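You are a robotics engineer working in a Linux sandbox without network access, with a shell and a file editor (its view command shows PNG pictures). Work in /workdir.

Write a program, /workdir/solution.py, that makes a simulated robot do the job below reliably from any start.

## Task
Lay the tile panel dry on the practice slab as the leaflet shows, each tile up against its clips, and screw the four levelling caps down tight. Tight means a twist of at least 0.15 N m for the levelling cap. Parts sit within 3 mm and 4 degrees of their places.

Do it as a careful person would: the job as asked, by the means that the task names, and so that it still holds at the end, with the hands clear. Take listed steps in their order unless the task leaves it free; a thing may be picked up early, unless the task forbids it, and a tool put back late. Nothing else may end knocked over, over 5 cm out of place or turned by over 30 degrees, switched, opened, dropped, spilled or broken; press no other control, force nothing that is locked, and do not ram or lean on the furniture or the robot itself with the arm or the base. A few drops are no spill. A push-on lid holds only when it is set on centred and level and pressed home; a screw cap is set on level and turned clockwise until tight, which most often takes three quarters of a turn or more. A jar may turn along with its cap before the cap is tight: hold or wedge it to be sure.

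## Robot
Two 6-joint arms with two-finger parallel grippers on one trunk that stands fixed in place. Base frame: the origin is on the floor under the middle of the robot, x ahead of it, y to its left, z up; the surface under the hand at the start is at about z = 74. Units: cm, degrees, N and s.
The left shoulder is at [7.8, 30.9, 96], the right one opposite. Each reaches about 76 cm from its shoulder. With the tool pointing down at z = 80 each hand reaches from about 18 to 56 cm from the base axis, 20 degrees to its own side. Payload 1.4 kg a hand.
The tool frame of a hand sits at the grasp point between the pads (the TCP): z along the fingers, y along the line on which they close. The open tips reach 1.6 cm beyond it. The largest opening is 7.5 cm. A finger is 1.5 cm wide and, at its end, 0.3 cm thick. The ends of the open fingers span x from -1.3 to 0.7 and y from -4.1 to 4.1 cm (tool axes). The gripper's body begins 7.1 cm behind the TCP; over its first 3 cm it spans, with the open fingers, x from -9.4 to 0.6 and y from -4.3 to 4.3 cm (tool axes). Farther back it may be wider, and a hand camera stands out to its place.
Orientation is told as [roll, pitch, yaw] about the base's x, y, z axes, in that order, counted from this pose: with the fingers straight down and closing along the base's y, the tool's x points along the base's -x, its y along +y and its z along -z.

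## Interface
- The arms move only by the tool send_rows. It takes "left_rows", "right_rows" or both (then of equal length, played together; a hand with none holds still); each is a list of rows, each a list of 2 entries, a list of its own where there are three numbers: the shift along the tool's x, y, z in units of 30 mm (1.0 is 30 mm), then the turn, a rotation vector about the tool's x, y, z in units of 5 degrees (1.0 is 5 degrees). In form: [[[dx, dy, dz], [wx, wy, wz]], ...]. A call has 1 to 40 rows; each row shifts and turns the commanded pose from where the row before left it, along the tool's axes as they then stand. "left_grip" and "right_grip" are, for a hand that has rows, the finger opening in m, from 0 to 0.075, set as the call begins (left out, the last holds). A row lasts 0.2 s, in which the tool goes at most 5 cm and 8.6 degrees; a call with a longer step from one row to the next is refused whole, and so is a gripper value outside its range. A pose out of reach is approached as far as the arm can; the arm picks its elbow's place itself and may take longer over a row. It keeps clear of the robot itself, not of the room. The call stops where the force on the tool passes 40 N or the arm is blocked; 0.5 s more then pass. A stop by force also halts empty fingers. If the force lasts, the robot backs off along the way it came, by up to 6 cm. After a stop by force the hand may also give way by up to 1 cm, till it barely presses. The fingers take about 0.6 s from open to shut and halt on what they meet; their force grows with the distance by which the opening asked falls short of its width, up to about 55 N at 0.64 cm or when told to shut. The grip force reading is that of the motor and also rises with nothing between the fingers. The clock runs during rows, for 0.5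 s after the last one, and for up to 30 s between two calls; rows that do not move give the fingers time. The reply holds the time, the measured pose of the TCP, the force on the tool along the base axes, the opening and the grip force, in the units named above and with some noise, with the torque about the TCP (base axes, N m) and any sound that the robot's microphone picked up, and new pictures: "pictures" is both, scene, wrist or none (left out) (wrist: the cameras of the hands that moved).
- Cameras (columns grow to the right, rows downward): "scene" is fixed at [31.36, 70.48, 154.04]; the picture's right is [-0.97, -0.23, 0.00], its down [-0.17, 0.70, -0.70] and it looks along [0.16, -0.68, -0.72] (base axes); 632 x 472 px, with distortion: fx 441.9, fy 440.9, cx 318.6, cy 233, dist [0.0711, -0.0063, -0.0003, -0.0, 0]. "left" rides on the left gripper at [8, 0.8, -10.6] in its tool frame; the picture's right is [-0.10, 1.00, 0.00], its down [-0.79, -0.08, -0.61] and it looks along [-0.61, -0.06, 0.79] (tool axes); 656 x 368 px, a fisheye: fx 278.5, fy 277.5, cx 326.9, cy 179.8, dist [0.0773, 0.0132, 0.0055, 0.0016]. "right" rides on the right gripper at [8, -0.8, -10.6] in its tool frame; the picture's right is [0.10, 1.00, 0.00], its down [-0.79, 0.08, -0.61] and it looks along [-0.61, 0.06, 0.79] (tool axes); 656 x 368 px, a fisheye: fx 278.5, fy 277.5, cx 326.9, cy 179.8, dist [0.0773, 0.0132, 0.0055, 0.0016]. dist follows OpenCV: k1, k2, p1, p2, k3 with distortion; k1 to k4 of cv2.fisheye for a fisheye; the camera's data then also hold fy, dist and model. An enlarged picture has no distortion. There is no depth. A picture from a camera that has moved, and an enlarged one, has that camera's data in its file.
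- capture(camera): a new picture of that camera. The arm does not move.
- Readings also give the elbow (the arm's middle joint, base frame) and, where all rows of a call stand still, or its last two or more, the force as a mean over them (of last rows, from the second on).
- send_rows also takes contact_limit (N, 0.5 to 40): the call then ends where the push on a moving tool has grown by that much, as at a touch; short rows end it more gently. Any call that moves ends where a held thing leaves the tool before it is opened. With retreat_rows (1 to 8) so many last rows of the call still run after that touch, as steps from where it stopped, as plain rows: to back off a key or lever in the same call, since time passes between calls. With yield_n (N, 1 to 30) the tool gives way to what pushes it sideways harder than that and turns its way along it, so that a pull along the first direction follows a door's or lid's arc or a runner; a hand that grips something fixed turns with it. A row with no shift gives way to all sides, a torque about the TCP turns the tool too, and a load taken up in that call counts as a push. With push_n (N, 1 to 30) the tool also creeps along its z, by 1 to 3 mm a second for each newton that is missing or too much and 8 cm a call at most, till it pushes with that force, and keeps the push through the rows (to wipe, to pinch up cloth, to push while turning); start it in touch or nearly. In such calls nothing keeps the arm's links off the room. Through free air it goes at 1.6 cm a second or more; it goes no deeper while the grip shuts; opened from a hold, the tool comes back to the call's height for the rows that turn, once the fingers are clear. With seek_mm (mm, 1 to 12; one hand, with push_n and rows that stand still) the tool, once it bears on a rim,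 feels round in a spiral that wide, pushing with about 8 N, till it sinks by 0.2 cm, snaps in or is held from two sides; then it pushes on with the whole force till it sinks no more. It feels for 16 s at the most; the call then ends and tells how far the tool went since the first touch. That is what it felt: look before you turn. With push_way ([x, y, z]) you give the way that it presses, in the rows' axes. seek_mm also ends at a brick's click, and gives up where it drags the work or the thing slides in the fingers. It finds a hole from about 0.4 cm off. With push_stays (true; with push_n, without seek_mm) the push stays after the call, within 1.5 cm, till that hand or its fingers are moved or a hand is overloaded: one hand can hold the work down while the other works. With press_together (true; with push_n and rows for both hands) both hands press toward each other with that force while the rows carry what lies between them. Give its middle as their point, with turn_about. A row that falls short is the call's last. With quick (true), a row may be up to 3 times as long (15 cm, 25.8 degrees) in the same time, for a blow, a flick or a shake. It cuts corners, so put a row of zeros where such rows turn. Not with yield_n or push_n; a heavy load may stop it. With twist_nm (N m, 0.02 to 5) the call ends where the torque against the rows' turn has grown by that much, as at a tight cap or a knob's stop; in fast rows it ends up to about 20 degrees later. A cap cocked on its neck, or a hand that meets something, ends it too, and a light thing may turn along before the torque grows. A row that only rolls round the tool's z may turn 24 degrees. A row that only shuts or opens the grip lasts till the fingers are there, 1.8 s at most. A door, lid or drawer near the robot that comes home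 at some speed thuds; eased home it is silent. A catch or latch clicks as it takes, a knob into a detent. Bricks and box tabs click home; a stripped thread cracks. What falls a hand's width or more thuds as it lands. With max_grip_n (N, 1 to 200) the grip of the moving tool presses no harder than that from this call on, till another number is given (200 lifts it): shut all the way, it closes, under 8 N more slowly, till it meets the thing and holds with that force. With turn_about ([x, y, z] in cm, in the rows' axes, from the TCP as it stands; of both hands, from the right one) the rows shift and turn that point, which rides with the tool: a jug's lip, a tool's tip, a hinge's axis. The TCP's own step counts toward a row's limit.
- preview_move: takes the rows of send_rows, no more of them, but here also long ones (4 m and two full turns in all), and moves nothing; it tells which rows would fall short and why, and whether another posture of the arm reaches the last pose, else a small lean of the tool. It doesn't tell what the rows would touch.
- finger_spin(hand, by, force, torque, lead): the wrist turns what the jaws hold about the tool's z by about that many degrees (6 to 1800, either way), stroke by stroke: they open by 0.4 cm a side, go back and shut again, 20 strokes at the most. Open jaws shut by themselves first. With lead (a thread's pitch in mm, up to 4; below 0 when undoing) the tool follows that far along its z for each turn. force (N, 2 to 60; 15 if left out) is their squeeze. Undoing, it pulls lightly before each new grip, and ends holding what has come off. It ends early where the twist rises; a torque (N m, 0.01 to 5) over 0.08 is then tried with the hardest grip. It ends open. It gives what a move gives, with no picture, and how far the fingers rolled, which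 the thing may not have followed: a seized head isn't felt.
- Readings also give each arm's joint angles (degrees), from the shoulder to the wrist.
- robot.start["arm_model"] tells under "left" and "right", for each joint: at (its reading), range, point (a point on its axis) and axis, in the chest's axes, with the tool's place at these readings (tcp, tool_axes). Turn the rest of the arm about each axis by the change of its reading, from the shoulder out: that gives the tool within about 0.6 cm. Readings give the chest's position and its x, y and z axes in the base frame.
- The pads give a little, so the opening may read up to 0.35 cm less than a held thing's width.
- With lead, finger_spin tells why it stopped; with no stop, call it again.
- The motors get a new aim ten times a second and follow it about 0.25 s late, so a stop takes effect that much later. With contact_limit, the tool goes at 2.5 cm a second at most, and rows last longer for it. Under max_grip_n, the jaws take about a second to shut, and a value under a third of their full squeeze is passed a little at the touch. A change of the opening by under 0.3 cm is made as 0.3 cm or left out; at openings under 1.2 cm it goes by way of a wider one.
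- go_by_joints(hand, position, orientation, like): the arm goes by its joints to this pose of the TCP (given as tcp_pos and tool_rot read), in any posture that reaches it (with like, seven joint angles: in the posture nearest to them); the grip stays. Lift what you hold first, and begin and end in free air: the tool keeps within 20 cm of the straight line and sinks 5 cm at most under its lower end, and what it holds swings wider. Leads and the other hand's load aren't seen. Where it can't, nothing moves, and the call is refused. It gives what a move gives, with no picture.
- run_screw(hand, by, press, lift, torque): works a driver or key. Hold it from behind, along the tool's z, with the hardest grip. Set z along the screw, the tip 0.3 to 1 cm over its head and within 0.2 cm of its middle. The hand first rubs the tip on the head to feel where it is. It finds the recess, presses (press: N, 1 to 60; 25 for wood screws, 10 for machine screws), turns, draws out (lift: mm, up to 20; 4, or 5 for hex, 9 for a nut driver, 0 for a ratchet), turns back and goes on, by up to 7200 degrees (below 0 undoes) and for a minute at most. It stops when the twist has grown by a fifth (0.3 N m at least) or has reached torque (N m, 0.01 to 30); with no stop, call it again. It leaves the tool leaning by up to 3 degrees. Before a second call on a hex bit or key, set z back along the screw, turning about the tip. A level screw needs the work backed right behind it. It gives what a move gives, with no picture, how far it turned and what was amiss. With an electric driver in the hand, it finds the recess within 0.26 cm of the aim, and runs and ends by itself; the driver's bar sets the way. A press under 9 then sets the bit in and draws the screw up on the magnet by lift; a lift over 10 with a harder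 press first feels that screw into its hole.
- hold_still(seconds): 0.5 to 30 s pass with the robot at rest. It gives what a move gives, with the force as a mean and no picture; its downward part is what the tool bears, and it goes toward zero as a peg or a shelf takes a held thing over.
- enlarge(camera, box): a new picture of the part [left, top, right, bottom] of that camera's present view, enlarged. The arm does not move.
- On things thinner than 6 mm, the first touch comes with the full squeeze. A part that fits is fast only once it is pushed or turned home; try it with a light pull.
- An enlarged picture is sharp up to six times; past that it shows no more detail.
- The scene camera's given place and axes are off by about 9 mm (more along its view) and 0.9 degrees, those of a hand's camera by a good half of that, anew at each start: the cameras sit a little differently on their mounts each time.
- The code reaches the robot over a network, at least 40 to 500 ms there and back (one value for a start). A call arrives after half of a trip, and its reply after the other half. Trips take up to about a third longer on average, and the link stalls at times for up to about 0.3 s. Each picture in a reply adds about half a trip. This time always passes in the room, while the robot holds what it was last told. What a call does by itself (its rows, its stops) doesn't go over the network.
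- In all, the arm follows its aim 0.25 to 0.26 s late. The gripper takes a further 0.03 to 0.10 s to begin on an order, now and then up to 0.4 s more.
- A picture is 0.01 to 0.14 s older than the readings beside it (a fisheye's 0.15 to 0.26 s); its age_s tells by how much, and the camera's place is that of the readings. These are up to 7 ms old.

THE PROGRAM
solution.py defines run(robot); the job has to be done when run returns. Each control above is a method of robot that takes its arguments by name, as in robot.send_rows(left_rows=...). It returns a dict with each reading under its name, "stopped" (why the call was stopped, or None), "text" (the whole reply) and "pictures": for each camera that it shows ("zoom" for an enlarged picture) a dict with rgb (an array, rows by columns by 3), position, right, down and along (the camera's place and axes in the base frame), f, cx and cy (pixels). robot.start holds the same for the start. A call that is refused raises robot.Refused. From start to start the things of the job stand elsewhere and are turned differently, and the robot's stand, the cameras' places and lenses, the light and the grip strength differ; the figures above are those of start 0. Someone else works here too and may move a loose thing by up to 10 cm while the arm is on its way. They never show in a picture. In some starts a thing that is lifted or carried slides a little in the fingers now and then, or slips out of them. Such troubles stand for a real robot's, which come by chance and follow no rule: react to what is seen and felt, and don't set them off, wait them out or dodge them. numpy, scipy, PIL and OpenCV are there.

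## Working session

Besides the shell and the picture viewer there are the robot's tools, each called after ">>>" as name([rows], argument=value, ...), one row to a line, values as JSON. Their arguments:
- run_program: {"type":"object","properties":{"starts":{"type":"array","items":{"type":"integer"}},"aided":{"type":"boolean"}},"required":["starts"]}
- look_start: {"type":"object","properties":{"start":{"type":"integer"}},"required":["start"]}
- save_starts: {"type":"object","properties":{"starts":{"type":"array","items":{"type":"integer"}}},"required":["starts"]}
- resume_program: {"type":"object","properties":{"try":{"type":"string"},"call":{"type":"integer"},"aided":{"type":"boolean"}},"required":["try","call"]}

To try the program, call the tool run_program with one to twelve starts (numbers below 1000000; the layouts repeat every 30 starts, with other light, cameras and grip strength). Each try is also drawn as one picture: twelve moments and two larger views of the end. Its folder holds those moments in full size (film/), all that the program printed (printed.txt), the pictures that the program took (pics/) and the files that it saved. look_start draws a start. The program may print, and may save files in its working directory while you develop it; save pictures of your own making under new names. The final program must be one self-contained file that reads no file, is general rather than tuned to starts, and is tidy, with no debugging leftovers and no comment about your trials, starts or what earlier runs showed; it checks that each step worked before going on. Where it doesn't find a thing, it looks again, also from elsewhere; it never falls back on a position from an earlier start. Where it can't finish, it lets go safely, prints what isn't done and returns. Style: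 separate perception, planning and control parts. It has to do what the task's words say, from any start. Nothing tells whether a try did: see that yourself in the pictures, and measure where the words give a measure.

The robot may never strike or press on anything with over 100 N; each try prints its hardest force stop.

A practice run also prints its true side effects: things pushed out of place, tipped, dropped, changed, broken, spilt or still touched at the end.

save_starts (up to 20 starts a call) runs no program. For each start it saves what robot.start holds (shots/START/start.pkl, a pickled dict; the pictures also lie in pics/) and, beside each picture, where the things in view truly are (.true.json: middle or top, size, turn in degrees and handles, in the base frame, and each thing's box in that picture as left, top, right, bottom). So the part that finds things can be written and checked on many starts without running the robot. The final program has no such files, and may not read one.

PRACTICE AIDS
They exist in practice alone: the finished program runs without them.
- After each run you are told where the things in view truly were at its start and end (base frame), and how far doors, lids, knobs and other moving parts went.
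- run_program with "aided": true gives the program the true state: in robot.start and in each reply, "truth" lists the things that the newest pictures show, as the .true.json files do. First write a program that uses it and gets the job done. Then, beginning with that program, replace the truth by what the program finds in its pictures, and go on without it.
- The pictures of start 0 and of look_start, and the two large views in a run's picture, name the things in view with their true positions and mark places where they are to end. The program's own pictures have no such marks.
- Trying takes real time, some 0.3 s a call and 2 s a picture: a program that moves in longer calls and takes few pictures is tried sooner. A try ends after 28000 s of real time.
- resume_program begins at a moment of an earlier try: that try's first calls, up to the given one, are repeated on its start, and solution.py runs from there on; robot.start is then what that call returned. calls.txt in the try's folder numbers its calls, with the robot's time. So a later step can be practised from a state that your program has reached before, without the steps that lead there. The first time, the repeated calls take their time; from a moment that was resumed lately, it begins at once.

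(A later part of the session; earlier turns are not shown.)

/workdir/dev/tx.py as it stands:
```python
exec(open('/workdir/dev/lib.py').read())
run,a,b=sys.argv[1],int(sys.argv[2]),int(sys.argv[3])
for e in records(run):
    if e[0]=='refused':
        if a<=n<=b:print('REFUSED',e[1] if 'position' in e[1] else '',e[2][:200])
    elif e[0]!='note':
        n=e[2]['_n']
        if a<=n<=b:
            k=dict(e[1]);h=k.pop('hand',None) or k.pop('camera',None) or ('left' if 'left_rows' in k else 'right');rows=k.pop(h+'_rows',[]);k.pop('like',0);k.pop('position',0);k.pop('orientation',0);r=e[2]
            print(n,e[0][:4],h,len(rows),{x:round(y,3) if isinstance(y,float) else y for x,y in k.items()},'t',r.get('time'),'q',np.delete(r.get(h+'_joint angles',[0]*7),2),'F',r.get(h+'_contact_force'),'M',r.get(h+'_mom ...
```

>>> run_program(starts=[113,117,99,105,98,104,102,116,92,93,114,106])

```text
start 113: the program ran to its end; ended at 1953 s after 951 calls; force stops 0; side effects: none; picture: runs/019_start113/film.png
truly, at the start (base frame, cm): black brick tile middle [42.7, -28.7, 75.7], turned 1.0 degrees; white brick tile middle [44.3, 36.0, 75.7], turned 0.0 degrees; white brick tile middle [57.0, 44.0, 75.7], turned 2.0 degrees; white brick tile middle [43.1, -36.7, 75.7], turned 1.0 degrees; green brick tile middle [42.2, 43.3, 75.7], turned 175.0 degrees; green brick tile middle [44.3, 28.0, 75.7], turned 2.0 degrees; white brick tile middle [57.0, 28.0, 75.7], turned -2.0 degrees; green brick tile middle [57.0, 36.0, 75.7], turned 0.0 degrees; green brick tile middle [42.4, -20.7, 75.7], turned 5.0 degrees; levelling clip middle [52.5, -19.5, 76.8], turned 3.0 degrees; levelling clip middle [52.8, -25.3, 76.8], turned 3.0 degrees; levelling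 clip middle [51.3, -33.8, 76.8], turned 96.0 degrees; levelling clip middle [52.1, -39.4, 76.8], turned -90.0 degrees; edge trim middle [58.8, -34.8, 75.9], turned -176.0 degrees; edge trim middle [63.2, -24.4, 75.9], turned 173.0 degrees; levelling cap middle [67.0, 45.0, 76.9], turned -90.0 degrees
truly, at the end (base frame, cm): black brick tile middle [55.0, 4.0, 76.7], turned 90.0 degrees; white brick tile middle [54.9, 14.4, 76.7], turned 92.0 degrees; white brick tile middle [49.5, 4.0, 76.7], turned -90.0 degrees; white brick tile middle [55.0, -6.4, 76.7], turned 90.0 degrees; green brick tile middle [60.4, 14.3, 76.7], turned -90.0 degrees; green brick tile middle [49.6, 14.4, 76.7], turned -89.0 degrees; white brick tile middle [60.4, 4.0, 76.7], turned -89.0 degrees; green brick tile middle [49.6, -6.4, 76.7], turned -89.0 degrees; green brick tile middle [60.5, -6.4, 76.7], turned 89.0 degrees; edge trim middle [55.1, 20.0, 76.5], turned -90.0 degrees; edge trim middle [55.1, -12.0, 76.5], turned 90.0 degrees; levelling cap middle [52.3, -1.2, 78.9], turned -128.0 degrees; levelling cap middle [57.7, 9.2, 78.9], turned -112.0 degrees; levelling cap middle [52.3, 9.2, 78.9], turned -115.0 degrees; levelling cap middle [57.6, -1.2, 78.9], turned -98.0 degrees; tile board middle [54.0, 36.0, 74.6], turned -90.0 degrees
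The panel is laid and its caps are tight.
END #951 t 1953 real 2493 cpu 106

start 117: the program ran to its end; ended at 2141 s after 893 calls; force stops 0; side effects: none; picture: runs/019_start117/film.png
truly, at the start (base frame, cm): black brick tile middle [33.1, -29.9, 75.7], turned -1.0 degrees; white brick tile middle [34.3, 36.0, 75.7], turned 0.0 degrees; white brick tile middle [47.0, 44.0, 75.7], turned 2.0 degrees; white brick tile middle [27.7, -39.3, 75.7], turned -1.0 degrees; green brick tile middle [34.3, 44.0, 75.7], turned 0.0 degrees; green brick tile middle [34.3, 28.0, 75.7], turned 2.0 degrees; white brick tile middle [46.7, 27.0, 75.7], turned -23.0 degrees; green brick tile middle [47.0, 36.0, 75.7], turned 0.0 degrees; green brick tile middle [33.0, -21.9, 75.7], turned 3.0 degrees; levelling clip middle [43.2, -21.1, 76.8], turned 1.0 degrees; levelling clip middle [43.3, -26.9, 76.8], turned 1.0 degrees; levelling clip middle [43.3, -32.7, 76.8], turned 1.0 degrees; levelling clip middle [41.5, -38.7, 76.8], turned 77.0 degrees; edge trim middle [52.9, -31.0, 75.9], turned -3.0 degrees; edge trim middle [55.8, -29.7, 75.9], turned 1.0 degrees; levelling cap middle [57.0, 45.0, 76.9], turned -90.0 degrees
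truly, at the end (base frame, cm): black brick tile middle [45.0, 4.0, 76.7], turned 90.0 degrees; white brick tile middle [44.9, 14.4, 76.7], turned -90.0 degrees; white brick tile middle [45.0, -6.3, 76.7], turned -90.0 degrees; white brick tile middle [39.6, 4.0, 76.7], turned 90.0 degrees; green brick tile middle [39.6, -6.4, 76.7], turned -90.0 degrees; green brick tile middle [39.7, 14.4, 76.7], turned -91.0 degrees; white brick tile middle [50.4, 4.0, 76.7], turned -89.0 degrees; green brick tile middle [50.4, 14.4, 76.7], turned 92.0 degrees; green brick tile middle [50.3, -6.4, 76.7], turned 89.0 degrees; levelling clip middle [42.3, 9.2, 77.5], turned 89.0 degrees; levelling clip middle [47.7, 9.2, 77.5], turned 88.0 degrees; levelling clip middle [42.3, -1.1, 77.5], turned 89.0 degrees; edge trim middle [45.1, 20.0, 76.5], turned -90.0 degrees; edge trim middle [45.1, -12.0, 76.5], turned -90.0 degrees; levelling cap middle [42.3, 9.2, 78.9], turned -106.0 degrees; levelling cap middle [47.7, 9.2, 78.9], turned -167.0 degrees
The panel is laid and its caps are tight.
END #893 t 2141 real 2509 cpu 113

start 99: the program ran to its end; ended at 2100 s after 1006 calls; force stops 0; side effects: none; picture: runs/019_start99/film.png
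truly, at the start (base frame, cm): black brick tile middle [38.3, -45.7, 75.7], turned -1.0 degrees; white brick tile middle [39.1, 19.7, 75.7], turned 2.0 degrees; white brick tile middle [51.5, 28.1, 75.7], turned 4.0 degrees; white brick tile middle [33.2, -53.3, 75.7], turned -7.0 degrees; green brick tile middle [38.8, 27.7, 75.7], turned 2.0 degrees; green brick tile middle [37.5, 11.1, 75.7], turned -4.0 degrees; white brick tile middle [52.0, 12.1, 75.7], turned 0.0 degrees; green brick tile middle [51.8, 20.1, 75.7], turned 2.0 degrees; green brick tile middle [38.1, -37.7, 75.7], turned 3.0 degrees; levelling clip middle [50.4, -35.1, 76.8], turned -62.0 degrees; levelling clip middle [48.4, -42.6, 76.8], turned 1.0 degrees; levelling clip middle [48.5, -48.4, 76.8], turned 1.0 degrees; levelling clip middle [48.6, -54.2, 76.8], turned 1.0 degrees; edge trim middle [55.5, -45.4, 75.9], turned 1.0 degrees; edge trim middle [61.0, -45.3, 75.9], turned 1.0 degrees; levelling cap middle [61.5, 29.4, 76.9], turned -88.0 degrees
truly, at the end (base frame, cm): black brick tile middle [50.0, -11.0, 76.7], turned 90.0 degrees; white brick tile middle [55.4, -11.0, 76.7], turned 90.0 degrees; white brick tile middle [44.7, -11.0, 76.7], turned -90.0 degrees; white brick tile middle [50.0, -0.6, 76.7], turned 90.0 degrees; green brick tile middle [44.6, -0.6, 76.7], turned -91.0 degrees; green brick tile middle [55.3, -21.4, 76.7], turned 89.0 degrees; white brick tile middle [50.0, -21.4, 76.7], turned 90.0 degrees; green brick tile middle [44.7, -21.4, 76.7], turned -89.0 degrees; green brick tile middle [55.4, -0.6, 76.7], turned 90.0 degrees; edge trim middle [50.1, 5.0, 76.5], turned 90.0 degrees; edge trim middle [50.1, -27.0, 76.5], turned 90.0 degrees; levelling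 cap middle [52.7, -5.8, 78.9], turned -115.0 degrees; levelling cap middle [47.3, -16.2, 78.9], turned 155.0 degrees; levelling cap middle [52.7, -16.2, 78.9], turned 179.0 degrees; levelling cap middle [47.3, -5.8, 78.9], turned -60.0 degrees; clip board middle [48.0, -45.5, 74.6], turned -89.0 degrees
The panel is laid and its caps are tight.
END #1006 t 2100 real 2561 cpu 135

start 105: the program ran to its end; ended at 1925 s after 921 calls; force stops 0; side effects: none; picture: runs/019_start105/film.png
truly, at the start (base frame, cm): black brick tile middle [42.4, -27.3, 75.7], turned -4.0 degrees; white brick tile middle [44.3, 36.0, 75.7], turned 0.0 degrees; white brick tile middle [57.0, 44.0, 75.7], turned 2.0 degrees; white brick tile middle [37.8, -37.8, 75.7], turned 83.0 degrees; green brick tile middle [44.3, 44.0, 75.7], turned 0.0 degrees; green brick tile middle [44.3, 28.0, 75.7], turned 2.0 degrees; white brick tile middle [57.0, 28.0, 75.7], turned -2.0 degrees; green brick tile middle [57.0, 36.0, 75.7], turned 0.0 degrees; green brick tile middle [42.7, -19.3, 75.7], turned 0.0 degrees; levelling clip middle [53.0, -19.1, 76.8], turned -2.0 degrees; levelling clip middle [54.4, -25.3, 76.8], turned 164.0 degrees; levelling clip middle [52.5, -30.6, 76.8], turned -2.0 degrees; levelling clip middle [54.7, -37.5, 76.8], turned -114.0 degrees; edge trim middle [59.6, -28.0, 75.9], turned -2.0 degrees; edge trim middle [65.1, -28.3, 75.9], turned -2.0 degrees; levelling cap middle [67.0, 45.0, 76.9], turned -90.0 degrees
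truly, at the end (base frame, cm): black brick tile middle [55.0, 4.0, 76.7], turned 90.0 degrees; white brick tile middle [55.0, 14.5, 76.7], turned -89.0 degrees; white brick tile middle [60.4, 4.0, 76.7], turned -90.0 degrees; white brick tile middle [55.0, -6.3, 76.7], turned -90.0 degrees; green brick tile middle [60.4, 14.4, 76.7], turned -90.0 degrees; green brick tile middle [49.6, -6.3, 76.7], turned -90.0 degrees; white brick tile middle [49.6, 4.1, 76.7], turned -90.0 degrees; green brick tile middle [49.6, 14.4, 76.7], turned -91.0 degrees; green brick tile middle [60.4, -6.4, 76.7], turned 91.0 degrees; edge trim middle [55.1, 20.0, 76.5], turned 90.0 degrees; edge trim middle [54.9, -12.0, 76.5], turned -90.0 degrees; levelling cap middle [57.7, -1.2, 78.9], turned -116.0 degrees; levelling cap middle [52.3, 9.2, 78.9], turned -98.0 degrees; levelling cap middle [57.7, 9.2, 78.9], turned -115.0 degrees; levelling cap middle [52.3, -1.2, 78.9], turned 149.0 degrees; tile board middle [54.0, 36.0, 74.6], turned -90.0 degrees
The panel is laid and its caps are tight.
END #921 t 1925 real 2446 cpu 118

start 98: the program ran to its end; ended at 2037 s after 913 calls; force stops 0; side effects: none; picture: runs/019_start98/film.png
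truly, at the start (base frame, cm): black brick tile middle [37.6, -42.4, 75.7], turned -4.0 degrees; white brick tile middle [39.3, 21.0, 75.7], turned 0.0 degrees; white brick tile middle [52.0, 29.0, 75.7], turned 2.0 degrees; white brick tile middle [37.3, -50.4, 75.7], turned -4.0 degrees; green brick tile middle [39.3, 29.0, 75.7], turned 0.0 degrees; green brick tile middle [32.7, 12.0, 75.7], turned 88.0 degrees; white brick tile middle [52.0, 13.0, 75.7], turned -2.0 degrees; green brick tile middle [52.0, 21.0, 75.7], turned 0.0 degrees; green brick tile middle [37.9, -34.5, 75.7], turned 0.0 degrees; levelling clip middle [48.7, -33.0, 76.8], turned -56.0 degrees; levelling clip middle [47.9, -39.9, 76.8], turned -2.0 degrees; levelling clip middle [49.8, -45.7, 76.8], turned 52.0 degrees; levelling clip middle [48.1, -53.7, 76.8], turned -141.0 degrees; edge trim middle [54.8, -43.0, 75.9], turned -2.0 degrees; edge trim middle [61.0, -45.1, 75.9], turned -170.0 degrees; levelling cap middle [62.0, 30.0, 76.9], turned -90.0 degrees
truly, at the end (base frame, cm): black brick tile middle [50.0, -11.0, 76.7], turned 90.0 degrees; white brick tile middle [55.5, -11.1, 76.7], turned -91.0 degrees; white brick tile middle [44.5, -11.0, 76.7], turned -88.0 degrees; white brick tile middle [50.1, -0.6, 76.7], turned 89.0 degrees; green brick tile middle [44.7, -21.4, 76.7], turned -89.0 degrees; green brick tile middle [55.3, -0.6, 76.7], turned 91.0 degrees; white brick tile middle [50.0, -21.4, 76.7], turned 90.0 degrees; green brick tile middle [44.7, -0.5, 76.7], turned -91.0 degrees; green brick tile middle [55.3, -21.5, 76.7], turned -91.0 degrees; levelling clip middle [52.7, -5.8, 77.5], turned 88.0 degrees; levelling clip middle [52.7, -16.2, 77.5], turned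 -93.0 degrees; levelling clip middle [47.3, -16.2, 77.5], turned 88.0 degrees; edge trim middle [50.1, 5.0, 76.5], turned 90.0 degrees; edge trim middle [50.1, -27.0, 76.5], turned -90.0 degrees; levelling cap middle [52.7, -5.8, 78.9], turned -105.0 degrees; levelling cap middle [47.3, -16.2, 78.9], turned -88.0 degrees
The panel is laid and its caps are tight.
END #913 t 2037 real 2348 cpu 126

start 104: the program ran to its end; ended at 1952 s after 795 calls; force stops 0; side effects: none; picture: runs/019_start104/film.png
truly, at the start (base frame, cm): black brick tile middle [29.9, -43.8, 75.7], turned 3.0 degrees; white brick tile middle [36.2, 20.6, 75.7], turned -1.0 degrees; white brick tile middle [48.9, 28.5, 75.7], turned 1.0 degrees; white brick tile middle [34.1, -54.5, 75.7], turned -164.0 degrees; green brick tile middle [36.2, 28.6, 75.7], turned -1.0 degrees; green brick tile middle [36.1, 12.6, 75.7], turned 1.0 degrees; white brick tile middle [48.8, 12.5, 75.7], turned -3.0 degrees; green brick tile middle [48.9, 20.5, 75.7], turned -1.0 degrees; green brick tile middle [29.8, -33.8, 75.7], turned 167.0 degrees; levelling clip middle [39.9, -33.3, 76.8], turned 149.0 degrees; levelling clip middle [40.9, -39.3, 76.8], turned 25.0 degrees; levelling clip middle [38.3, -46.6, 76.8], turned 80.0 degrees; levelling clip middle [45.0, -56.2, 76.3], turned -90.0 degrees; edge trim middle [50.1, -43.5, 75.9], turned 0.0 degrees; edge trim middle [57.1, -51.5, 75.9], turned 6.0 degrees; levelling cap middle [59.0, 29.4, 76.9], turned -91.0 degrees
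truly, at the end (base frame, cm): black brick tile middle [45.0, -11.0, 76.7], turned 91.0 degrees; white brick tile middle [44.9, -0.6, 76.7], turned -89.0 degrees; white brick tile middle [39.6, -11.0, 76.7], turned -89.0 degrees; white brick tile middle [45.1, -21.4, 76.7], turned -89.0 degrees; green brick tile middle [39.6, -0.6, 76.7], turned -91.0 degrees; green brick tile middle [50.4, -0.6, 76.7], turned 90.0 degrees; white brick tile middle [50.4, -11.0, 76.7], turned 90.0 degrees; green brick tile middle [39.6, -21.4, 76.7], turned -89.0 degrees; green brick tile middle [50.3, -21.4, 76.7], turned -90.0 degrees; levelling clip middle [42.3, -16.2, 77.5], turned 89.0 degrees; edge trim middle [45.1, 5.0, 76.5], turned 90.0 degrees; edge trim middle [45.1, -26.9, 76.5], turned 90.0 degrees; levelling cap middle [42.3, -5.8, 78.9], turned -105.0 degrees; levelling cap middle [47.7, -5.8, 78.9], turned -103.0 degrees; levelling cap middle [42.3, -16.2, 78.9], turned 49.0 degrees; levelling cap middle [47.7, -16.2, 78.9], turned -129.0 degrees
The panel is laid and its caps are tight.
END #795 t 1952 real 2229 cpu 105

start 102: the program ran to its end; ended at 2186 s after 979 calls; force stops 0; side effects: none; picture: runs/019_start102/film.png
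truly, at the start (base frame, cm): black brick tile middle [40.4, -23.5, 75.7], turned -174.0 degrees; white brick tile middle [44.3, 41.0, 75.7], turned 0.0 degrees; white brick tile middle [57.0, 49.0, 75.7], turned 2.0 degrees; white brick tile middle [43.1, -30.9, 75.7], turned -5.0 degrees; green brick tile middle [44.3, 49.0, 75.7], turned 0.0 degrees; green brick tile middle [44.3, 33.0, 75.7], turned 2.0 degrees; white brick tile middle [57.0, 33.0, 75.7], turned -2.0 degrees; green brick tile middle [57.0, 41.0, 75.7], turned 0.0 degrees; green brick tile middle [44.0, -14.9, 75.7], turned -1.0 degrees; levelling clip middle [54.2, -14.7, 76.8], turned -3.0 degrees; levelling clip middle [53.9, -20.5, 76.8], turned -3.0 degrees; levelling clip middle [53.6, -26.3, 76.8], turned -3.0 degrees; levelling clip middle [53.3, -32.1, 76.8], turned -3.0 degrees; edge trim middle [60.7, -23.8, 75.9], turned -3.0 degrees; edge trim middle [64.5, -22.5, 75.9], turned 177.0 degrees; levelling cap middle [67.0, 50.0, 76.9], turned -90.0 degrees
truly, at the end (base frame, cm): black brick tile middle [55.0, 9.0, 76.7], turned -90.0 degrees; white brick tile middle [55.0, 19.4, 76.7], turned 90.0 degrees; white brick tile middle [55.0, -1.4, 76.7], turned -90.0 degrees; white brick tile middle [49.6, 9.0, 76.7], turned 91.0 degrees; green brick tile middle [49.5, -1.2, 76.7], turned -91.0 degrees; green brick tile middle [60.4, 19.4, 76.7], turned -90.0 degrees; white brick tile middle [60.4, 9.0, 76.7], turned -89.0 degrees; green brick tile middle [49.6, 19.5, 76.7], turned -91.0 degrees; green brick tile middle [60.4, -1.4, 76.7], turned 91.0 degrees; edge trim middle [54.9, 25.0, 76.5], turned 90.0 degrees; edge trim middle [55.1, -6.9, 76.5], turned 90.0 degrees; levelling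 cap middle [57.7, 3.9, 78.9], turned -137.0 degrees; levelling cap middle [57.7, 14.2, 78.9], turned -138.0 degrees; levelling cap middle [52.3, 14.2, 78.9], turned -141.0 degrees; levelling cap middle [52.3, 3.9, 78.9], turned 10.0 degrees; tile board middle [54.0, 41.0, 74.6], turned -90.0 degrees
The panel is laid and its caps are tight.
END #979 t 2185 real 2613 cpu 115

start 116: the program ran to its end; ended at 2103 s after 896 calls; force stops 0; side effects: none; picture: runs/019_start116/film.png
truly, at the start (base frame, cm): black brick tile middle [44.3, -38.0, 75.7], turned -2.0 degrees; white brick tile middle [44.3, 26.0, 75.7], turned 0.0 degrees; white brick tile middle [57.0, 34.0, 75.7], turned 2.0 degrees; white brick tile middle [41.2, -50.2, 75.5], turned -9.0 degrees; green brick tile middle [44.3, 34.0, 75.7], turned 0.0 degrees; green brick tile middle [41.3, 17.8, 75.7], turned -1.0 degrees; white brick tile middle [57.0, 18.0, 75.7], turned -2.0 degrees; green brick tile middle [57.0, 26.0, 75.7], turned 0.0 degrees; green brick tile middle [44.3, -30.0, 75.7], turned 2.0 degrees; levelling clip middle [54.5, -29.3, 76.8], turned 0.0 degrees; levelling clip middle [53.0, -38.4, 76.8], turned 62.0 degrees; levelling clip middle [56.9, -44.1, 76.8], turned 176.0 degrees; levelling clip middle [55.3, -51.0, 76.1], turned 0.0 degrees; edge trim middle [61.5, -38.0, 75.9], turned 0.0 degrees; edge trim middle [67.0, -38.0, 75.9], turned 0.0 degrees; levelling cap middle [67.0, 35.0, 76.9], turned -90.0 degrees
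truly, at the end (base frame, cm): black brick tile middle [55.0, -6.0, 76.7], turned 90.0 degrees; white brick tile middle [60.3, -6.0, 76.7], turned -90.0 degrees; white brick tile middle [54.9, 4.4, 76.7], turned -89.0 degrees; white brick tile middle [54.9, -16.4, 76.7], turned 89.0 degrees; green brick tile middle [60.5, 4.4, 76.7], turned -91.0 degrees; green brick tile middle [49.6, -16.3, 76.7], turned 90.0 degrees; white brick tile middle [49.5, -6.0, 76.7], turned -89.0 degrees; green brick tile middle [49.6, 4.4, 76.7], turned -90.0 degrees; green brick tile middle [60.2, -16.5, 76.7], turned 89.0 degrees; edge trim middle [55.1, 10.0, 76.5], turned 90.0 degrees; edge trim middle [55.1, -22.0, 76.5], turned 90.0 degrees; levelling cap middle [57.7, -11.2, 78.9], turned -160.0 degrees; levelling cap middle [52.3, -0.8, 78.9], turned -129.0 degrees; levelling cap middle [57.7, -0.8, 78.9], turned -98.0 degrees; levelling cap middle [52.3, -11.2, 78.9], turned -124.0 degrees; clip board middle [54.0, -38.0, 74.6], turned -90.0 degrees
The panel is laid and its caps are tight.
END #896 t 2103 real 2552 cpu 105

start 92: the program ran to its end; ended at 2118 s after 965 calls; force stops 0; side effects: none; picture: runs/019_start92/film.png
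truly, at the start (base frame, cm): black brick tile middle [42.2, -37.2, 75.7], turned -2.0 degrees; white brick tile middle [44.3, 26.0, 75.7], turned 0.0 degrees; white brick tile middle [57.0, 34.0, 75.7], turned 2.0 degrees; white brick tile middle [37.6, -47.6, 75.7], turned 131.0 degrees; green brick tile middle [44.3, 34.0, 75.7], turned 0.0 degrees; green brick tile middle [44.3, 18.0, 75.7], turned 2.0 degrees; white brick tile middle [57.0, 18.0, 75.7], turned -2.0 degrees; green brick tile middle [57.0, 26.0, 75.7], turned 0.0 degrees; green brick tile middle [42.2, -29.2, 75.7], turned 2.0 degrees; levelling clip middle [52.3, -27.3, 76.8], turned 84.0 degrees; levelling clip middle [52.4, -34.3, 76.8], turned 0.0 degrees; levelling clip middle [52.4, -40.1, 76.8], turned 0.0 degrees; levelling clip middle [49.5, -46.1, 76.8], turned -180.0 degrees; edge trim middle [58.2, -34.7, 75.9], turned -166.0 degrees; edge trim middle [64.9, -37.2, 75.9], turned 0.0 degrees; levelling cap middle [67.0, 35.0, 76.9], turned -90.0 degrees
truly, at the end (base frame, cm): black brick tile middle [55.0, -6.0, 76.7], turned 90.0 degrees; white brick tile middle [60.5, -6.1, 76.7], turned -91.0 degrees; white brick tile middle [55.0, 4.4, 76.7], turned -90.0 degrees; white brick tile middle [55.0, -16.3, 76.7], turned -90.0 degrees; green brick tile middle [49.7, -16.4, 76.7], turned -89.0 degrees; green brick tile middle [49.7, 4.4, 76.7], turned -91.0 degrees; white brick tile middle [49.6, -6.0, 76.7], turned -90.0 degrees; green brick tile middle [61.0, 4.2, 76.7], turned -92.0 degrees; green brick tile middle [60.3, -16.5, 76.7], turned 90.0 degrees; levelling clip middle [57.7, -11.2, 77.5], turned 87.0 degrees; edge trim middle [55.1, 10.0, 76.5], turned -90.0 degrees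; edge trim middle [55.1, -22.0, 76.5], turned 90.0 degrees; levelling cap middle [57.7, -0.8, 78.9], turned -88.0 degrees; levelling cap middle [57.7, -11.2, 78.9], turned -177.0 degrees; levelling cap middle [52.3, -11.2, 78.9], turned -120.0 degrees; levelling cap middle [52.3, -0.8, 78.9], turned -135.0 degrees
Not done: the green tile in the far row at y = 10 does not seem to sit well.
END #965 t 2117 real 2607 cpu 143

start 93: the program ran to its end; ended at 2006 s after 883 calls; force stops 0; side effects: none; picture: runs/019_start93/film.png
truly, at the start (base frame, cm): black brick tile middle [36.6, -28.4, 75.7], turned -2.0 degrees; white brick tile middle [38.0, 36.0, 75.7], turned 0.0 degrees; white brick tile middle [50.7, 44.0, 75.7], turned 2.0 degrees; white brick tile middle [38.2, -40.5, 75.6], turned -112.0 degrees; green brick tile middle [38.0, 44.0, 75.7], turned 0.0 degrees; green brick tile middle [38.0, 28.0, 75.7], turned 2.0 degrees; white brick tile middle [50.7, 28.0, 75.7], turned -2.0 degrees; green brick tile middle [50.7, 36.0, 75.7], turned 0.0 degrees; green brick tile middle [36.5, -20.4, 75.7], turned 2.0 degrees; levelling clip middle [49.4, -18.6, 76.8], turned -161.0 degrees; levelling clip middle [45.6, -23.9, 76.8], turned 87.0 degrees; levelling clip middle [46.8, -31.2, 76.8], turned 0.0 degrees; levelling clip middle [46.8, -37.0, 76.8], turned 0.0 degrees; edge trim middle [52.4, -37.3, 75.9], turned 2.0 degrees; edge trim middle [59.3, -28.3, 75.9], turned 0.0 degrees; levelling cap middle [60.7, 45.0, 76.9], turned -90.0 degrees
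truly, at the end (base frame, cm): black brick tile middle [50.0, 4.0, 76.7], turned 90.0 degrees; white brick tile middle [49.9, 14.4, 76.7], turned -89.0 degrees; white brick tile middle [55.4, 4.0, 76.7], turned -90.0 degrees; white brick tile middle [50.1, -6.4, 76.7], turned 91.0 degrees; green brick tile middle [55.5, 14.3, 76.7], turned 89.0 degrees; green brick tile middle [44.5, -6.4, 76.7], turned -90.0 degrees; white brick tile middle [44.6, 4.0, 76.7], turned -90.0 degrees; green brick tile middle [44.7, 14.4, 76.7], turned -91.0 degrees; green brick tile middle [55.3, -6.4, 76.7], turned 89.0 degrees; edge trim middle [50.1, 20.0, 76.5], turned 90.0 degrees; edge trim middle [50.1, -12.0, 76.5], turned -90.0 degrees; levelling cap middle [52.7, 9.1, 78.9], turned -99.0 degrees; levelling cap middle [47.3, 9.2, 78.9], turned -108.0 degrees; levelling cap middle [52.7, -1.2, 78.9], turned -111.0 degrees; levelling cap middle [47.3, -1.2, 78.9], turned 66.0 degrees; tile board middle [47.7, 36.0, 74.6], turned -90.0 degrees
The panel is laid and its caps are tight.
END #883 t 2006 real 2409 cpu 103

start 114: the program ran to its end; ended at 1753 s after 790 calls; force stops 0; side effects: none; picture: runs/019_start114/film.png
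truly, at the start (base frame, cm): black brick tile middle [32.4, -28.8, 75.7], turned 0.0 degrees; white brick tile middle [34.3, 36.0, 75.7], turned 0.0 degrees; white brick tile middle [47.0, 44.0, 75.7], turned 2.0 degrees; white brick tile middle [26.7, -37.2, 75.7], turned -7.0 degrees; green brick tile middle [34.3, 44.0, 75.7], turned 0.0 degrees; green brick tile middle [34.3, 28.0, 75.7], turned 2.0 degrees; white brick tile middle [47.0, 28.0, 75.7], turned -2.0 degrees; green brick tile middle [47.0, 36.0, 75.7], turned 0.0 degrees; green brick tile middle [32.1, -20.8, 75.7], turned 4.0 degrees; levelling clip middle [45.0, -20.4, 76.8], turned 88.0 degrees; levelling clip middle [42.5, -25.5, 76.8], turned 2.0 degrees; levelling clip middle [45.3, -31.2, 76.8], turned -69.0 degrees; levelling clip middle [42.9, -37.1, 76.8], turned 2.0 degrees; edge trim middle [49.6, -28.2, 75.9], turned 2.0 degrees; edge trim middle [54.0, -34.9, 75.9], turned 10.0 degrees; levelling cap middle [57.0, 45.0, 76.9], turned -90.0 degrees
truly, at the end (base frame, cm): black brick tile middle [45.0, 4.0, 76.7], turned 90.0 degrees; white brick tile middle [45.0, 14.4, 76.7], turned -90.0 degrees; white brick tile middle [45.0, -6.4, 76.7], turned -90.0 degrees; white brick tile middle [39.6, 4.0, 76.7], turned 90.0 degrees; green brick tile middle [39.7, 14.4, 76.7], turned -91.0 degrees; green brick tile middle [39.6, -6.4, 76.7], turned -90.0 degrees; white brick tile middle [50.3, 4.0, 76.7], turned -90.0 degrees; green brick tile middle [50.4, 14.4, 76.7], turned -89.0 degrees; green brick tile middle [50.4, -6.4, 76.7], turned 90.0 degrees; levelling clip middle [42.3, 9.2, 77.5], turned 88.0 degrees; edge trim middle [45.1, -12.0, 76.5], turned -90.0 degrees; edge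 trim middle [45.1, 20.0, 76.5], turned 90.0 degrees; levelling cap middle [42.3, 9.2, 78.9], turned -106.0 degrees; levelling cap middle [47.7, 9.2, 78.9], turned 116.0 degrees; levelling cap middle [47.7, -1.2, 78.9], turned -174.0 degrees; levelling cap middle [42.3, -1.2, 78.9], turned 107.0 degrees
The panel is laid and its caps are tight.
END #790 t 1753 real 2165 cpu 95

start 106: the program ran to its end; ended at 2111 s after 906 calls; force stops 0; side effects: none; picture: runs/019_start106/film.png
truly, at the start (base frame, cm): black brick tile middle [34.3, -33.0, 75.7], turned -2.0 degrees; white brick tile middle [34.3, 31.0, 75.7], turned 0.0 degrees; white brick tile middle [47.0, 39.0, 75.7], turned 2.0 degrees; white brick tile middle [36.0, -44.7, 75.7], turned -60.0 degrees; green brick tile middle [34.3, 39.0, 75.7], turned 0.0 degrees; green brick tile middle [29.8, 22.6, 75.7], turned -161.0 degrees; white brick tile middle [47.0, 23.0, 75.7], turned -2.0 degrees; green brick tile middle [47.0, 31.0, 75.7], turned 0.0 degrees; green brick tile middle [34.3, -25.0, 75.7], turned 2.0 degrees; levelling clip middle [44.5, -24.3, 76.8], turned 0.0 degrees; levelling clip middle [44.5, -30.1, 76.8], turned 0.0 degrees; levelling clip middle [44.5, -35.9, 76.8], turned 0.0 degrees; levelling clip middle [44.5, -41.7, 76.8], turned 0.0 degrees; edge trim middle [51.5, -33.0, 75.9], turned 0.0 degrees; edge trim middle [58.1, -40.6, 75.9], turned -170.0 degrees; levelling cap middle [57.0, 40.0, 76.9], turned -90.0 degrees
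truly, at the end (base frame, cm): black brick tile middle [45.0, -1.0, 76.7], turned 90.0 degrees; white brick tile middle [44.9, 9.4, 76.7], turned -89.0 degrees; white brick tile middle [50.6, -1.1, 76.7], turned -91.0 degrees; white brick tile middle [45.0, -11.4, 76.7], turned 91.0 degrees; green brick tile middle [50.5, 9.3, 76.7], turned -91.0 degrees; green brick tile middle [39.6, -11.4, 76.7], turned 91.0 degrees; white brick tile middle [39.6, -1.0, 76.7], turned -90.0 degrees; green brick tile middle [39.6, 9.4, 76.7], turned -91.0 degrees; green brick tile middle [50.4, -11.4, 76.7], turned 90.0 degrees; levelling clip middle [42.3, -6.2, 77.5], turned 89.0 degrees; levelling clip middle [42.3, 4.2, 77.5], turned 89.0 degrees; edge trim middle [45.1, 15.0, 76.5], turned -90.0 degrees; edge trim middle [45.1, -17.0, 76.5], turned 90.0 degrees; levelling cap middle [42.3, -6.2, 78.9], turned -109.0 degrees; levelling cap middle [42.3, 4.2, 78.9], turned -102.0 degrees; levelling cap middle [47.7, 4.2, 78.9], turned -124.0 degrees
The panel is laid and its caps are tight.
END #906 t 2111 real 2432 cpu 103
```

```bash
cd /workdir/runs; grep -n "NOT SEATED\|STOPPED\|loosen\|looking for\|no pick\|no part" 019_*/log.txt | cut -c1-170
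```

```text
019_start104/log.txt:101:#196 the black tile in the middle row at y = 0: no pick after the approach False
019_start104/log.txt:102:#196 looking for black tile [-17.36 -34.1   -1.69]
019_start105/log.txt:227:#406 the white tile in the near row at y = 0: no pick after the approach False
019_start105/log.txt:228:#406 looking for white tile [ 3.85 21.1  -1.46]
019_start105/log.txt:238:#422 looking for green tile [-9.53 21.9  -1.22]
019_start105/log.txt:429:#800 STOPPED in screw: out of reach
019_start117/log.txt:145:#262 STOPPED in serve: stopped in row 7 (right hand): the held thing left the tool; the commanded pose is now the measured one
019_start117/log.txt:146:#265 looking for white tile [ -6.48 -37.61   4.4 ]
019_start117/log.txt:172:#306 STOPPED in serve: stopped in row 7 (right hand): the held thing left the tool; the commanded pose is now the measured one
019_start117/log.txt:173:#309 looking for green tile [-11.59 -25.66   2.88]
019_start117/log.txt:289:#504 STOPPED in serve: stopped in row 8 (left hand): the held thing left the tool; the commanded pose is now the measured one
019_start117/log.txt:290:#507 looking for green tile [-5.73 28.97  2.84]
019_start92/log.txt:60:#133 the clip at x = 3, y = -5: no pick after the approach False
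019_start92/log.txt:61:#133 looking for levelling clip [ -2.65 -21.23   0.59]
019_start92/log.txt:223:#404 NOT SEATED the green tile in the far row at y = 10 False
019_start92/log.txt:225:#404 no pick for the green tile in the far row at y = 10 [6.01 9.92 0.84] 6.148760464304449
019_start92/log.txt:229:#413 NOT SEATED the green tile in the far row at y = 10 False
019_start92/log.txt:231:#413 no pick for the green tile in the far row at y = 10 [5.95 9.92 0.9 ] 5.9411813582295725
019_start92/log.txt:235:#422 NOT SEATED the green tile in the far row at y = 10 False
019_start92/log.txt:242:#431 no pick for the green tile in the far row at y = 10 [5.94 9.93 0.9 ] 5.9785205273665145
019_start92/log.txt:246:#441 NOT SEATED the green tile in the far row at y = 10 False
019_start92/log.txt:248:#441 no pick for the green tile in the far row at y = 10 [5.96 9.9  0.88] 5.851396789588492
019_start92/log.txt:297:#530 the green tile in the near row at y = 10: no pick after the approach False
019_start92/log.txt:298:#530 looking for green tile [-9.41 21.84 -1.34]
019_start98/log.txt:42:#107 the clip at x = 3, y = 5: no pick after the approach False
019_start98/log.txt:43:#107 looking for levelling clip [ -1.31 -21.82   0.64]
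019_start99/log.txt:102:#196 the black tile in the middle row at y = 0: no pick after the approach False
019_start99/log.txt:103:#196 looking for black tile [-13.99 -36.24  -1.81]
019_start99/log.txt:108:#204 looking for white tile [-17.63 -42.06  -0.36]
019_start99/log.txt:456:#854 loosen the cap at x = -3, y = 5
019_start99/log.txt:458:#864 loosen the cap at x = -3, y = -5
```

```bash
cd /workdir/runs; grep -n "far row at y = 10" 019_start92/log.txt; awk '/review the green tile in the far row at y = 10/{c++} c>=1' 019_start92/log.txt | grep -v "^   #[0-9]* h \|^--" | cut -c1-200 | head -120
```

```text
207:#377 the green tile in the far row at y = 10: left [ 1.3 32.   0.7] yaw0 t46 r0 cost 2.9 lean 0
223:#404 NOT SEATED the green tile in the far row at y = 10 False
225:#404 no pick for the green tile in the far row at y = 10 [6.01 9.92 0.84] 6.148760464304449
229:#413 NOT SEATED the green tile in the far row at y = 10 False
231:#413 no pick for the green tile in the far row at y = 10 [5.95 9.92 0.9 ] 5.9411813582295725
235:#422 NOT SEATED the green tile in the far row at y = 10 False
242:#431 no pick for the green tile in the far row at y = 10 [5.94 9.93 0.9 ] 5.9785205273665145
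246:#441 NOT SEATED the green tile in the far row at y = 10 False
248:#441 no pick for the green tile in the far row at y = 10 [5.96 9.9  0.88] 5.851396789588492
510:Not done: the green tile in the far row at y = 10 does not seem to sit well.
```

View /workdir/runs/019_start92/film.png

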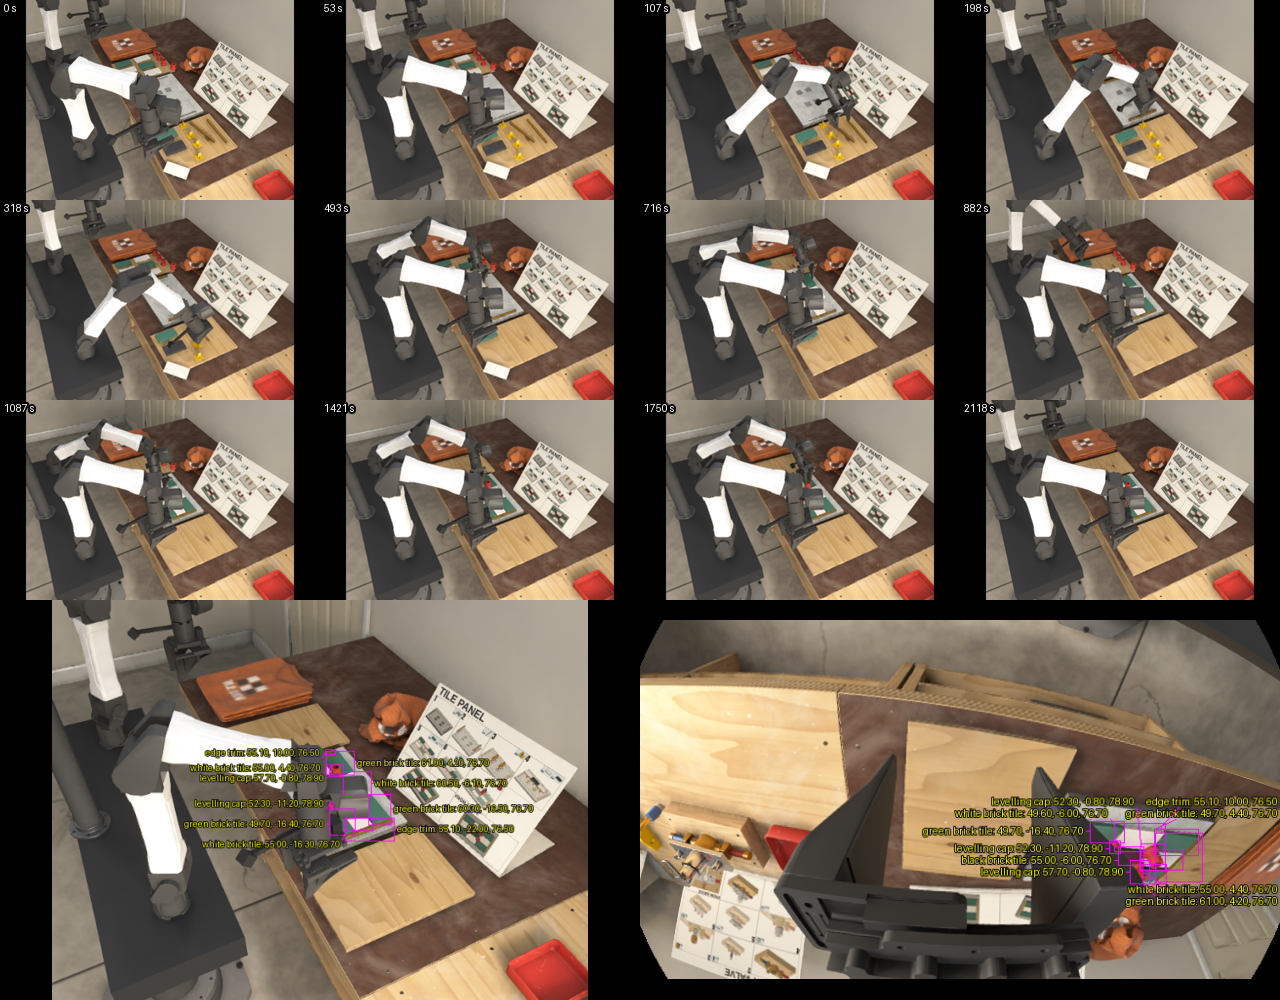

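```bash
cd /workdir/runs; sed -n 205,275p 019_start92/log.txt | cut -c1-220
```

```text
-- #372 t 684 real 783 cpu 92
   #377 hover credit 0.89 [ 1.91 32.03 -0.42] True
#377 the green tile in the far row at y = 10: left [ 1.3 32.   0.7] yaw0 t46 r0 cost 2.9 lean 0
   at 0 [-0.08  0.04  0.06 -0.14  0.14  0.09]
   width 4.9 5.0
   #382 grip True  [ 0.16  0.01 -0.    0.04  0.03  0.14] False
   #385 grip False  [-0. -0. -0.  0. -0.  0.] True
  #385 put True [ 5.8 10.8  2.2] yaw-90 t45 r7 2.0 [-0. -1.  0.]
   hover [-0.12 -0.3  -0.76  0.1  -0.42 -0.26]
   level 1.0 rise -0.49 [-0.09  0.1  -0.51  0.06  0.34 -0.17]
   level -0.2 rise -0.01 [ 0.06  0.03 -0.02 -0.06  0.08 -0.14]
   slide [-0.  -0.8 -1.2] miss [-0.31  0.08 -0.68] [0.35 0.59 0.04]
   slide [-0.  -0.8 -1.2] miss [ 0.03 -0.24  0.29] [ 0.66 -0.19  0.11]
   #391 grip False  [-0.  0. -0.  0.  0.  0.] False
   seen [ 0.01 -0.25  0.35  0.62 -0.18  0.11]
   #397 inspect None [0.84] [ 0.74 -0.38  0.35 -1.51  6.59 -0.42] sd [0.01 0.11 0.06 0.48 0.66 0.18] False True
   #400 inspect -80 [0.84 0.68] [ 0.74 -0.5   0.35 -0.9   6.14 -0.22] sd [0.02 0.04 0.04 0.21 0.29 0.17] False True
   #404 inspect 0 [0.84 0.68 0.94] [ 0.7  -0.44  0.34 -0.91  6.08 -0.15] sd [0.03 0.02 0.02 0.18 0.2  0.21] False True
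#404 NOT SEATED the green tile in the far row at y = 10 False
-- #404 t 739 real 844 cpu 97
#404 no pick for the green tile in the far row at y = 10 [6.01 9.92 0.84] 6.148760464304449
   #407 inspect -80 [0.7] [ 0.68 -0.45  0.42 -0.57  6.21  0.1 ] sd [0.04 0.07 0.07 0.3  0.37 0.22] False True
   #410 inspect 0 [0.7  0.76] [ 0.66 -0.44  0.38 -0.72  6.06  0.12] sd [0.03 0.02 0.03 0.2  0.21 0.25] False True
   #413 inspect -45 [0.7  0.76 0.74] [ 0.64 -0.44  0.4  -0.58  5.91  0.25] sd [0.03 0.02 0.03 0.17 0.19 0.2 ] False True
#413 NOT SEATED the green tile in the far row at y = 10 False
-- #413 t 755 real 861 cpu 99
#413 no pick for the green tile in the far row at y = 10 [5.95 9.92 0.9 ] 5.9411813582295725
   #416 inspect -80 [0.67] [ 0.68 -0.45  0.43 -0.57  6.24  0.08] sd [0.04 0.07 0.07 0.29 0.37 0.21] False True
   #419 inspect 0 [0.67 0.76] [ 0.65 -0.43  0.39 -0.7   6.11  0.13] sd [0.03 0.02 0.03 0.2  0.21 0.24] False True
   #422 inspect -45 [0.67 0.76 0.74] [ 0.63 -0.43  0.4  -0.52  5.96  0.28] sd [0.03 0.02 0.03 0.17 0.18 0.2 ] False True
#422 NOT SEATED the green tile in the far row at y = 10 False
#422 review the edge trim at y = 16
   #425 inspect -80 [0.79] [ 0.09  0.01  0.04  0.99  0.41 -0.29] sd [0.01 0.03 0.04 1.99 0.28 0.18] True True
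   #428 inspect 0 [0.79 0.81] [ 0.09 -0.    0.04 -0.29  0.35 -0.2 ] sd [0.03 0.02 0.04 1.16 0.25 0.07] True True
#428 review the white tile in the middle row at y = 10
   #431 inspect -80 [1.] [-0.01 -0.12  0.01  0.13  0.    0.02] sd [0.02 0.03 0.04 0.19 0.25 0.19] True True
-- #431 t 785 real 891 cpu 102
#431 no pick for the green tile in the far row at y = 10 [5.94 9.93 0.9 ] 5.9785205273665145
   #435 inspect -80 [0.67] [ 0.68 -0.43  0.43 -0.44  6.24  0.12] sd [0.04 0.07 0.07 0.29 0.38 0.22] False True
   #438 inspect 0 [0.67 0.73] [ 0.67 -0.45  0.36 -0.69  5.97  0.13] sd [0.03 0.02 0.03 0.2  0.21 0.25] False True
   #441 inspect -45 [0.67 0.73 0.74] [ 0.65 -0.46  0.38 -0.58  5.82  0.24] sd [0.03 0.02 0.03 0.17 0.19 0.2 ] False True
#441 NOT SEATED the green tile in the far row at y = 10 False
-- #441 t 799 real 907 cpu 104
#441 no pick for the green tile in the far row at y = 10 [5.96 9.9  0.88] 5.851396789588492
#441 review the edge trim at y = 16
   #444 inspect -80 [0.89] [ 0.09  0.03  0.05  1.12  0.39 -0.27] sd [0.01 0.02 0.04 1.86 0.27 0.17] True True
   #447 inspect 0 [0.8  0.83] [ 0.07 -0.02  0.02  0.05  0.13 -0.03] sd [0.02 0.01 0.03 0.33 0.22 0.07] True True
#447 review the white tile in the middle row at y = 10
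   #450 inspect -80 [1.] [ 0.01 -0.11  0.02  0.11 -0.02  0.03] sd [0.02 0.03 0.04 0.19 0.25 0.19] True True
-- #450 t 814 real 929 cpu 105
   #455 hover credit 0.80 [-13.06 -23.15  -0.31] True
#455 the green tile in the far row at y = -10: right [-13.5 -23.2   1. ] yaw2 t30 r0 cost 1.9 lean 0
   at 0 [-0.06 -0.08  0.05 -0.12  0.04  0.27]
   width 4.9 5.0
   #460 grip True SLID [ 0.06  0.01  0.04 -0.17 -0.14  0.11] True
   #463 grip True  [ 0.   -0.    0.01  0.1   0.01 -0.06] True
  #463 put True [  5.5 -10.8   2.4] yaw90 t28 r-14 1.7 [-0.  1.  0.]
   hover [-0.26  0.05 -0.2  -0.13  0.08  0.37]
   level 1.0 rise -0.07 [-0.24 -0.03 -0.1  -0.08  0.36  0.1 ]
   level -0.2 rise 0.08 [-0.1   0.    0.06  0.18  0.12  0.11]
   slide [-0.   0.8 -1.2] miss [ 0.03 -0.03  0.07] [-0.21  0.19 -0.18]
   slide [-0.   0.8 -1.2] miss [-0.02  0.17  0.05] [-0.43  0.06 -0.17]
   #469 grip True  [-0.01  0.    0.    0.02 -0.19  0.02] True
   seen [ 0.04  0.05  0.1  -0.25 -0.01 -0.28]
   #475 inspect None [0.98] [ 0.73  0.07  0.17 -0.38 -0.26 -0.61] sd [0.01 0.05 0.06 0.23 0.49 0.12] False True
  #475 push 0.77 ('right', '[ 8.7 -9.4  1.8] yaw-0 t34 r0', np.float64(2.0))
   at 0 [ 0.2   0.06  0.14  0.03 -0.39  0.06]
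   pushed 1.0 [ 0.01  0.11  0.35 -0.11  0.02 -0.14]
   #485 inspect None [0.94] [ 0.04 -0.    0.12 -0.26  0.02 -0.13] sd [0.03 0.02 0.04 0.49 0.61 0.48] True True
-- #485 t 873 real 991 cpu 108
   #490 hover credit 0.74 [-10.65  40.09  -0.47] True
```

```bash
cd /workdir/dev; cat vw.py; python3 tx.py 019_start92 383 404 | cut -c1-260
```

```text
exec(open('/workdir/dev/lib.py').read())
KINDS={k.name:k for k in STOCK}
def looks(run):
    """the looks of a run, with the notes that follow them"""
    R=records(run);o=[];pics=[]
    for e in R:
        if e[0]=='note':
            n=e[1]
            if n.get('tag')=='look':o.append(dict(n,n=e[2],pics=pics[-n['nv']:],notes=[]))
            elif o and e[2]==o[-1]['n']:o[-1]['notes'].append(n)
        elif e[0] not in('refused','start'):pics+=list(e[2]['pictures'].values())
    return o
def mklook(d):
    l=Look([View(dict(p,rgb=cv2.imread(p['file'])[...,::-1].copy()),d['grey']) for p in d['pics']],d['eye'],d['tool'],d['w'],d['ok'])
    l.parts=[Part(KINDS[k],p,spread_of(.1,1),1,pl) for k,p,pl in d['parts']];return l
def show(run,ns,out,view=-1,cols=3,sc=.6,dots=True):
    L=looks(run);ims=[]
    for n in ns:
        d=min(L,key=lambda d:abs(d['n']-n));l=mklook(d);v=l.views[view];im=img(v)
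        for t in d['notes']:
            if 'pose' in t and dots:drawres(im,KINDS[t['kind']],t['pose'],l,v,[p for p in l.parts if norm(p.pose[:3,3]-t['pose'][:3,3])>1.5])
        im=im[::-1,::-1].copy();cv2.putText(im,str(d['n']),(5,25),0,.9,(255,255,0),2);ims.append(im)
    mont(ims,cols,out,sc)
if __name__=='__main__':show(sys.argv[1],list(map(int,sys.argv[3:])),'a.png',-1 if 'z' in sys.argv[2] else 0,3 if 'z' in sys.argv[2] else 2,.66 if 'z' in sys.argv[2] else 1,'n' not in sys.argv[2])
383 send left 20 {} t 711.3 q [ 21.2  70.9  34.9  48.8  58.6 -67.5] F [2.7, -0.4, 0.2] M [0.14, 0.08, 0.09] w 4.9 
384 send left 1 {'pictures': 'wrist'} t 712.2 q [ 21.2  70.9  35.4  48.   58.5 -67.5] F [6.0, -1.6, -0.3] M [0.12, 0.06, 0.09] w 4.9 
385 enla left 0 {'box': [221, 56, 401, 235]} t None q [0 0 0 0 0 0] F None M None w None 
386 send left 4 {} t 714.4 q [ 20.4  71.5  36.2  47.4  58.2 -67.7] F [-7.5, 1.6, 0.0] M [0.09, 0.01, 0.09] w 4.9 
387 send left 5 {} t 716.0 q [ 20.8  71.9  36.8  46.2  58.3 -67.5] F [-1.1, 1.9, 1.8] M [0.0, 0.03, -0.1] w 4.9 
388 send left 6 {} t 718.0 q [ 21.3  71.7  38.1  45.2  58.9 -66.8] F [-12.7, 6.3, -0.1] M [-0.11, -0.07, -0.12] w 4.9 
389 send left 11 {} t 721.0 q [ 19.3  68.6  45.7  37.7  52.8 -66.4] F [12.6, -3.6, -0.4] M [0.3, 0.1, -0.01] w 4.9 
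390 send left 1 {'pictures': 'wrist'} t 721.9 q [ 19.3  68.5  45.8  37.6  52.8 -66.4] F [11.7, -2.4, -1.0] M [0.17, 0.03, -0.03] w 4.9 
391 enla left 0 {'box': [226, 54, 404, 232]} t None q [0 0 0 0 0 0] F None M None w None 
392 send left 1 {} t 723.5 q [ 19.4  68.4  46.2  37.5  52.8 -66.4] F [-5.7, 1.6, -0.9] M [0.0, -0.05, -0.06] w 4.9 
393 send left 1 {'left_grip': 0.054} t 724.6 q [ 19.4  68.4  46.1  37.5  52.8 -66.5] F [-8.5, 2.4, 0.0] M [0.01, -0.08, 0.03] w 5.4 
394 send left 9 {} t 727.2 q [ 19.9  63.5  44.1  44.7  52.8 -66. ] F [-0.5, -0.3, -3.1] M [-0.02, -0.11, 0.0] w 5.4 
395 send left 1 {'left_grip': 0.075} t 728.2 q [ 20.   62.9  43.8  45.1  52.8 -66. ] F [10.8, -1.7, -1.2] M [0.02, -0.02, -0.01] w 7.5 
396 send left 1 {'pictures': 'wrist'} t 729.2 q [ 20.   62.8  43.8  45.1  52.8 -66. ] F [10.4, -2.3, -0.4] M [0.01, -0.01, -0.04] w 7.5 
397 enla left 0 {'box': [220, 0, 385, 164]} t None q [0 0 0 0 0 0] F None M None w None 
398 send left 7 {'left_grip': 0.075} t 732.0 q [ 26.   60.3  44.6  59.   76.1 -54.7] F [11.4, -4.2, -0.3] M [-0.08, -0.06, -0.11] w 7.5 
399 send left 1 {'pictures': 'wrist'} t 733.0 q [ 26.   60.2  44.6  59.1  76.5 -54.5] F [9.8, -3.8, -1.3] M [-0.12, -0.06, -0.07] w 7.5 
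400 enla left 0 {'box': [346, 57, 477, 188]} t None q [0 0 0 0 0 0] F None M None w None 
401 go_b left 0 {} t 734.7 q [ 26.   60.2  44.6  59.1  76.5 -54.4] F [11.7, -4.7, 0.2] M [-0.03, -0.02, -0.1] w 7.5 
402 send left 15 {'left_grip': 0.075} t 738.4 q [ 29.7  58.9  47.9  51.3 102.2  25.8] F [10.2, -4.1, -1.4] M [0.01, 0.05, -0.1] w 7.5 
403 send left 1 {'pictures': 'wrist'} t 739.3 q [ 29.7  58.9  47.9  51.2 102.3  26.3] F [9.6, -4.3, -0.3] M [0.04, 0.08, -0.11] w 7.5 
404 enla left 0 {'box': [224, 74, 387, 237]} t None q [0 0 0 0 0 0] F None M None w None 
```

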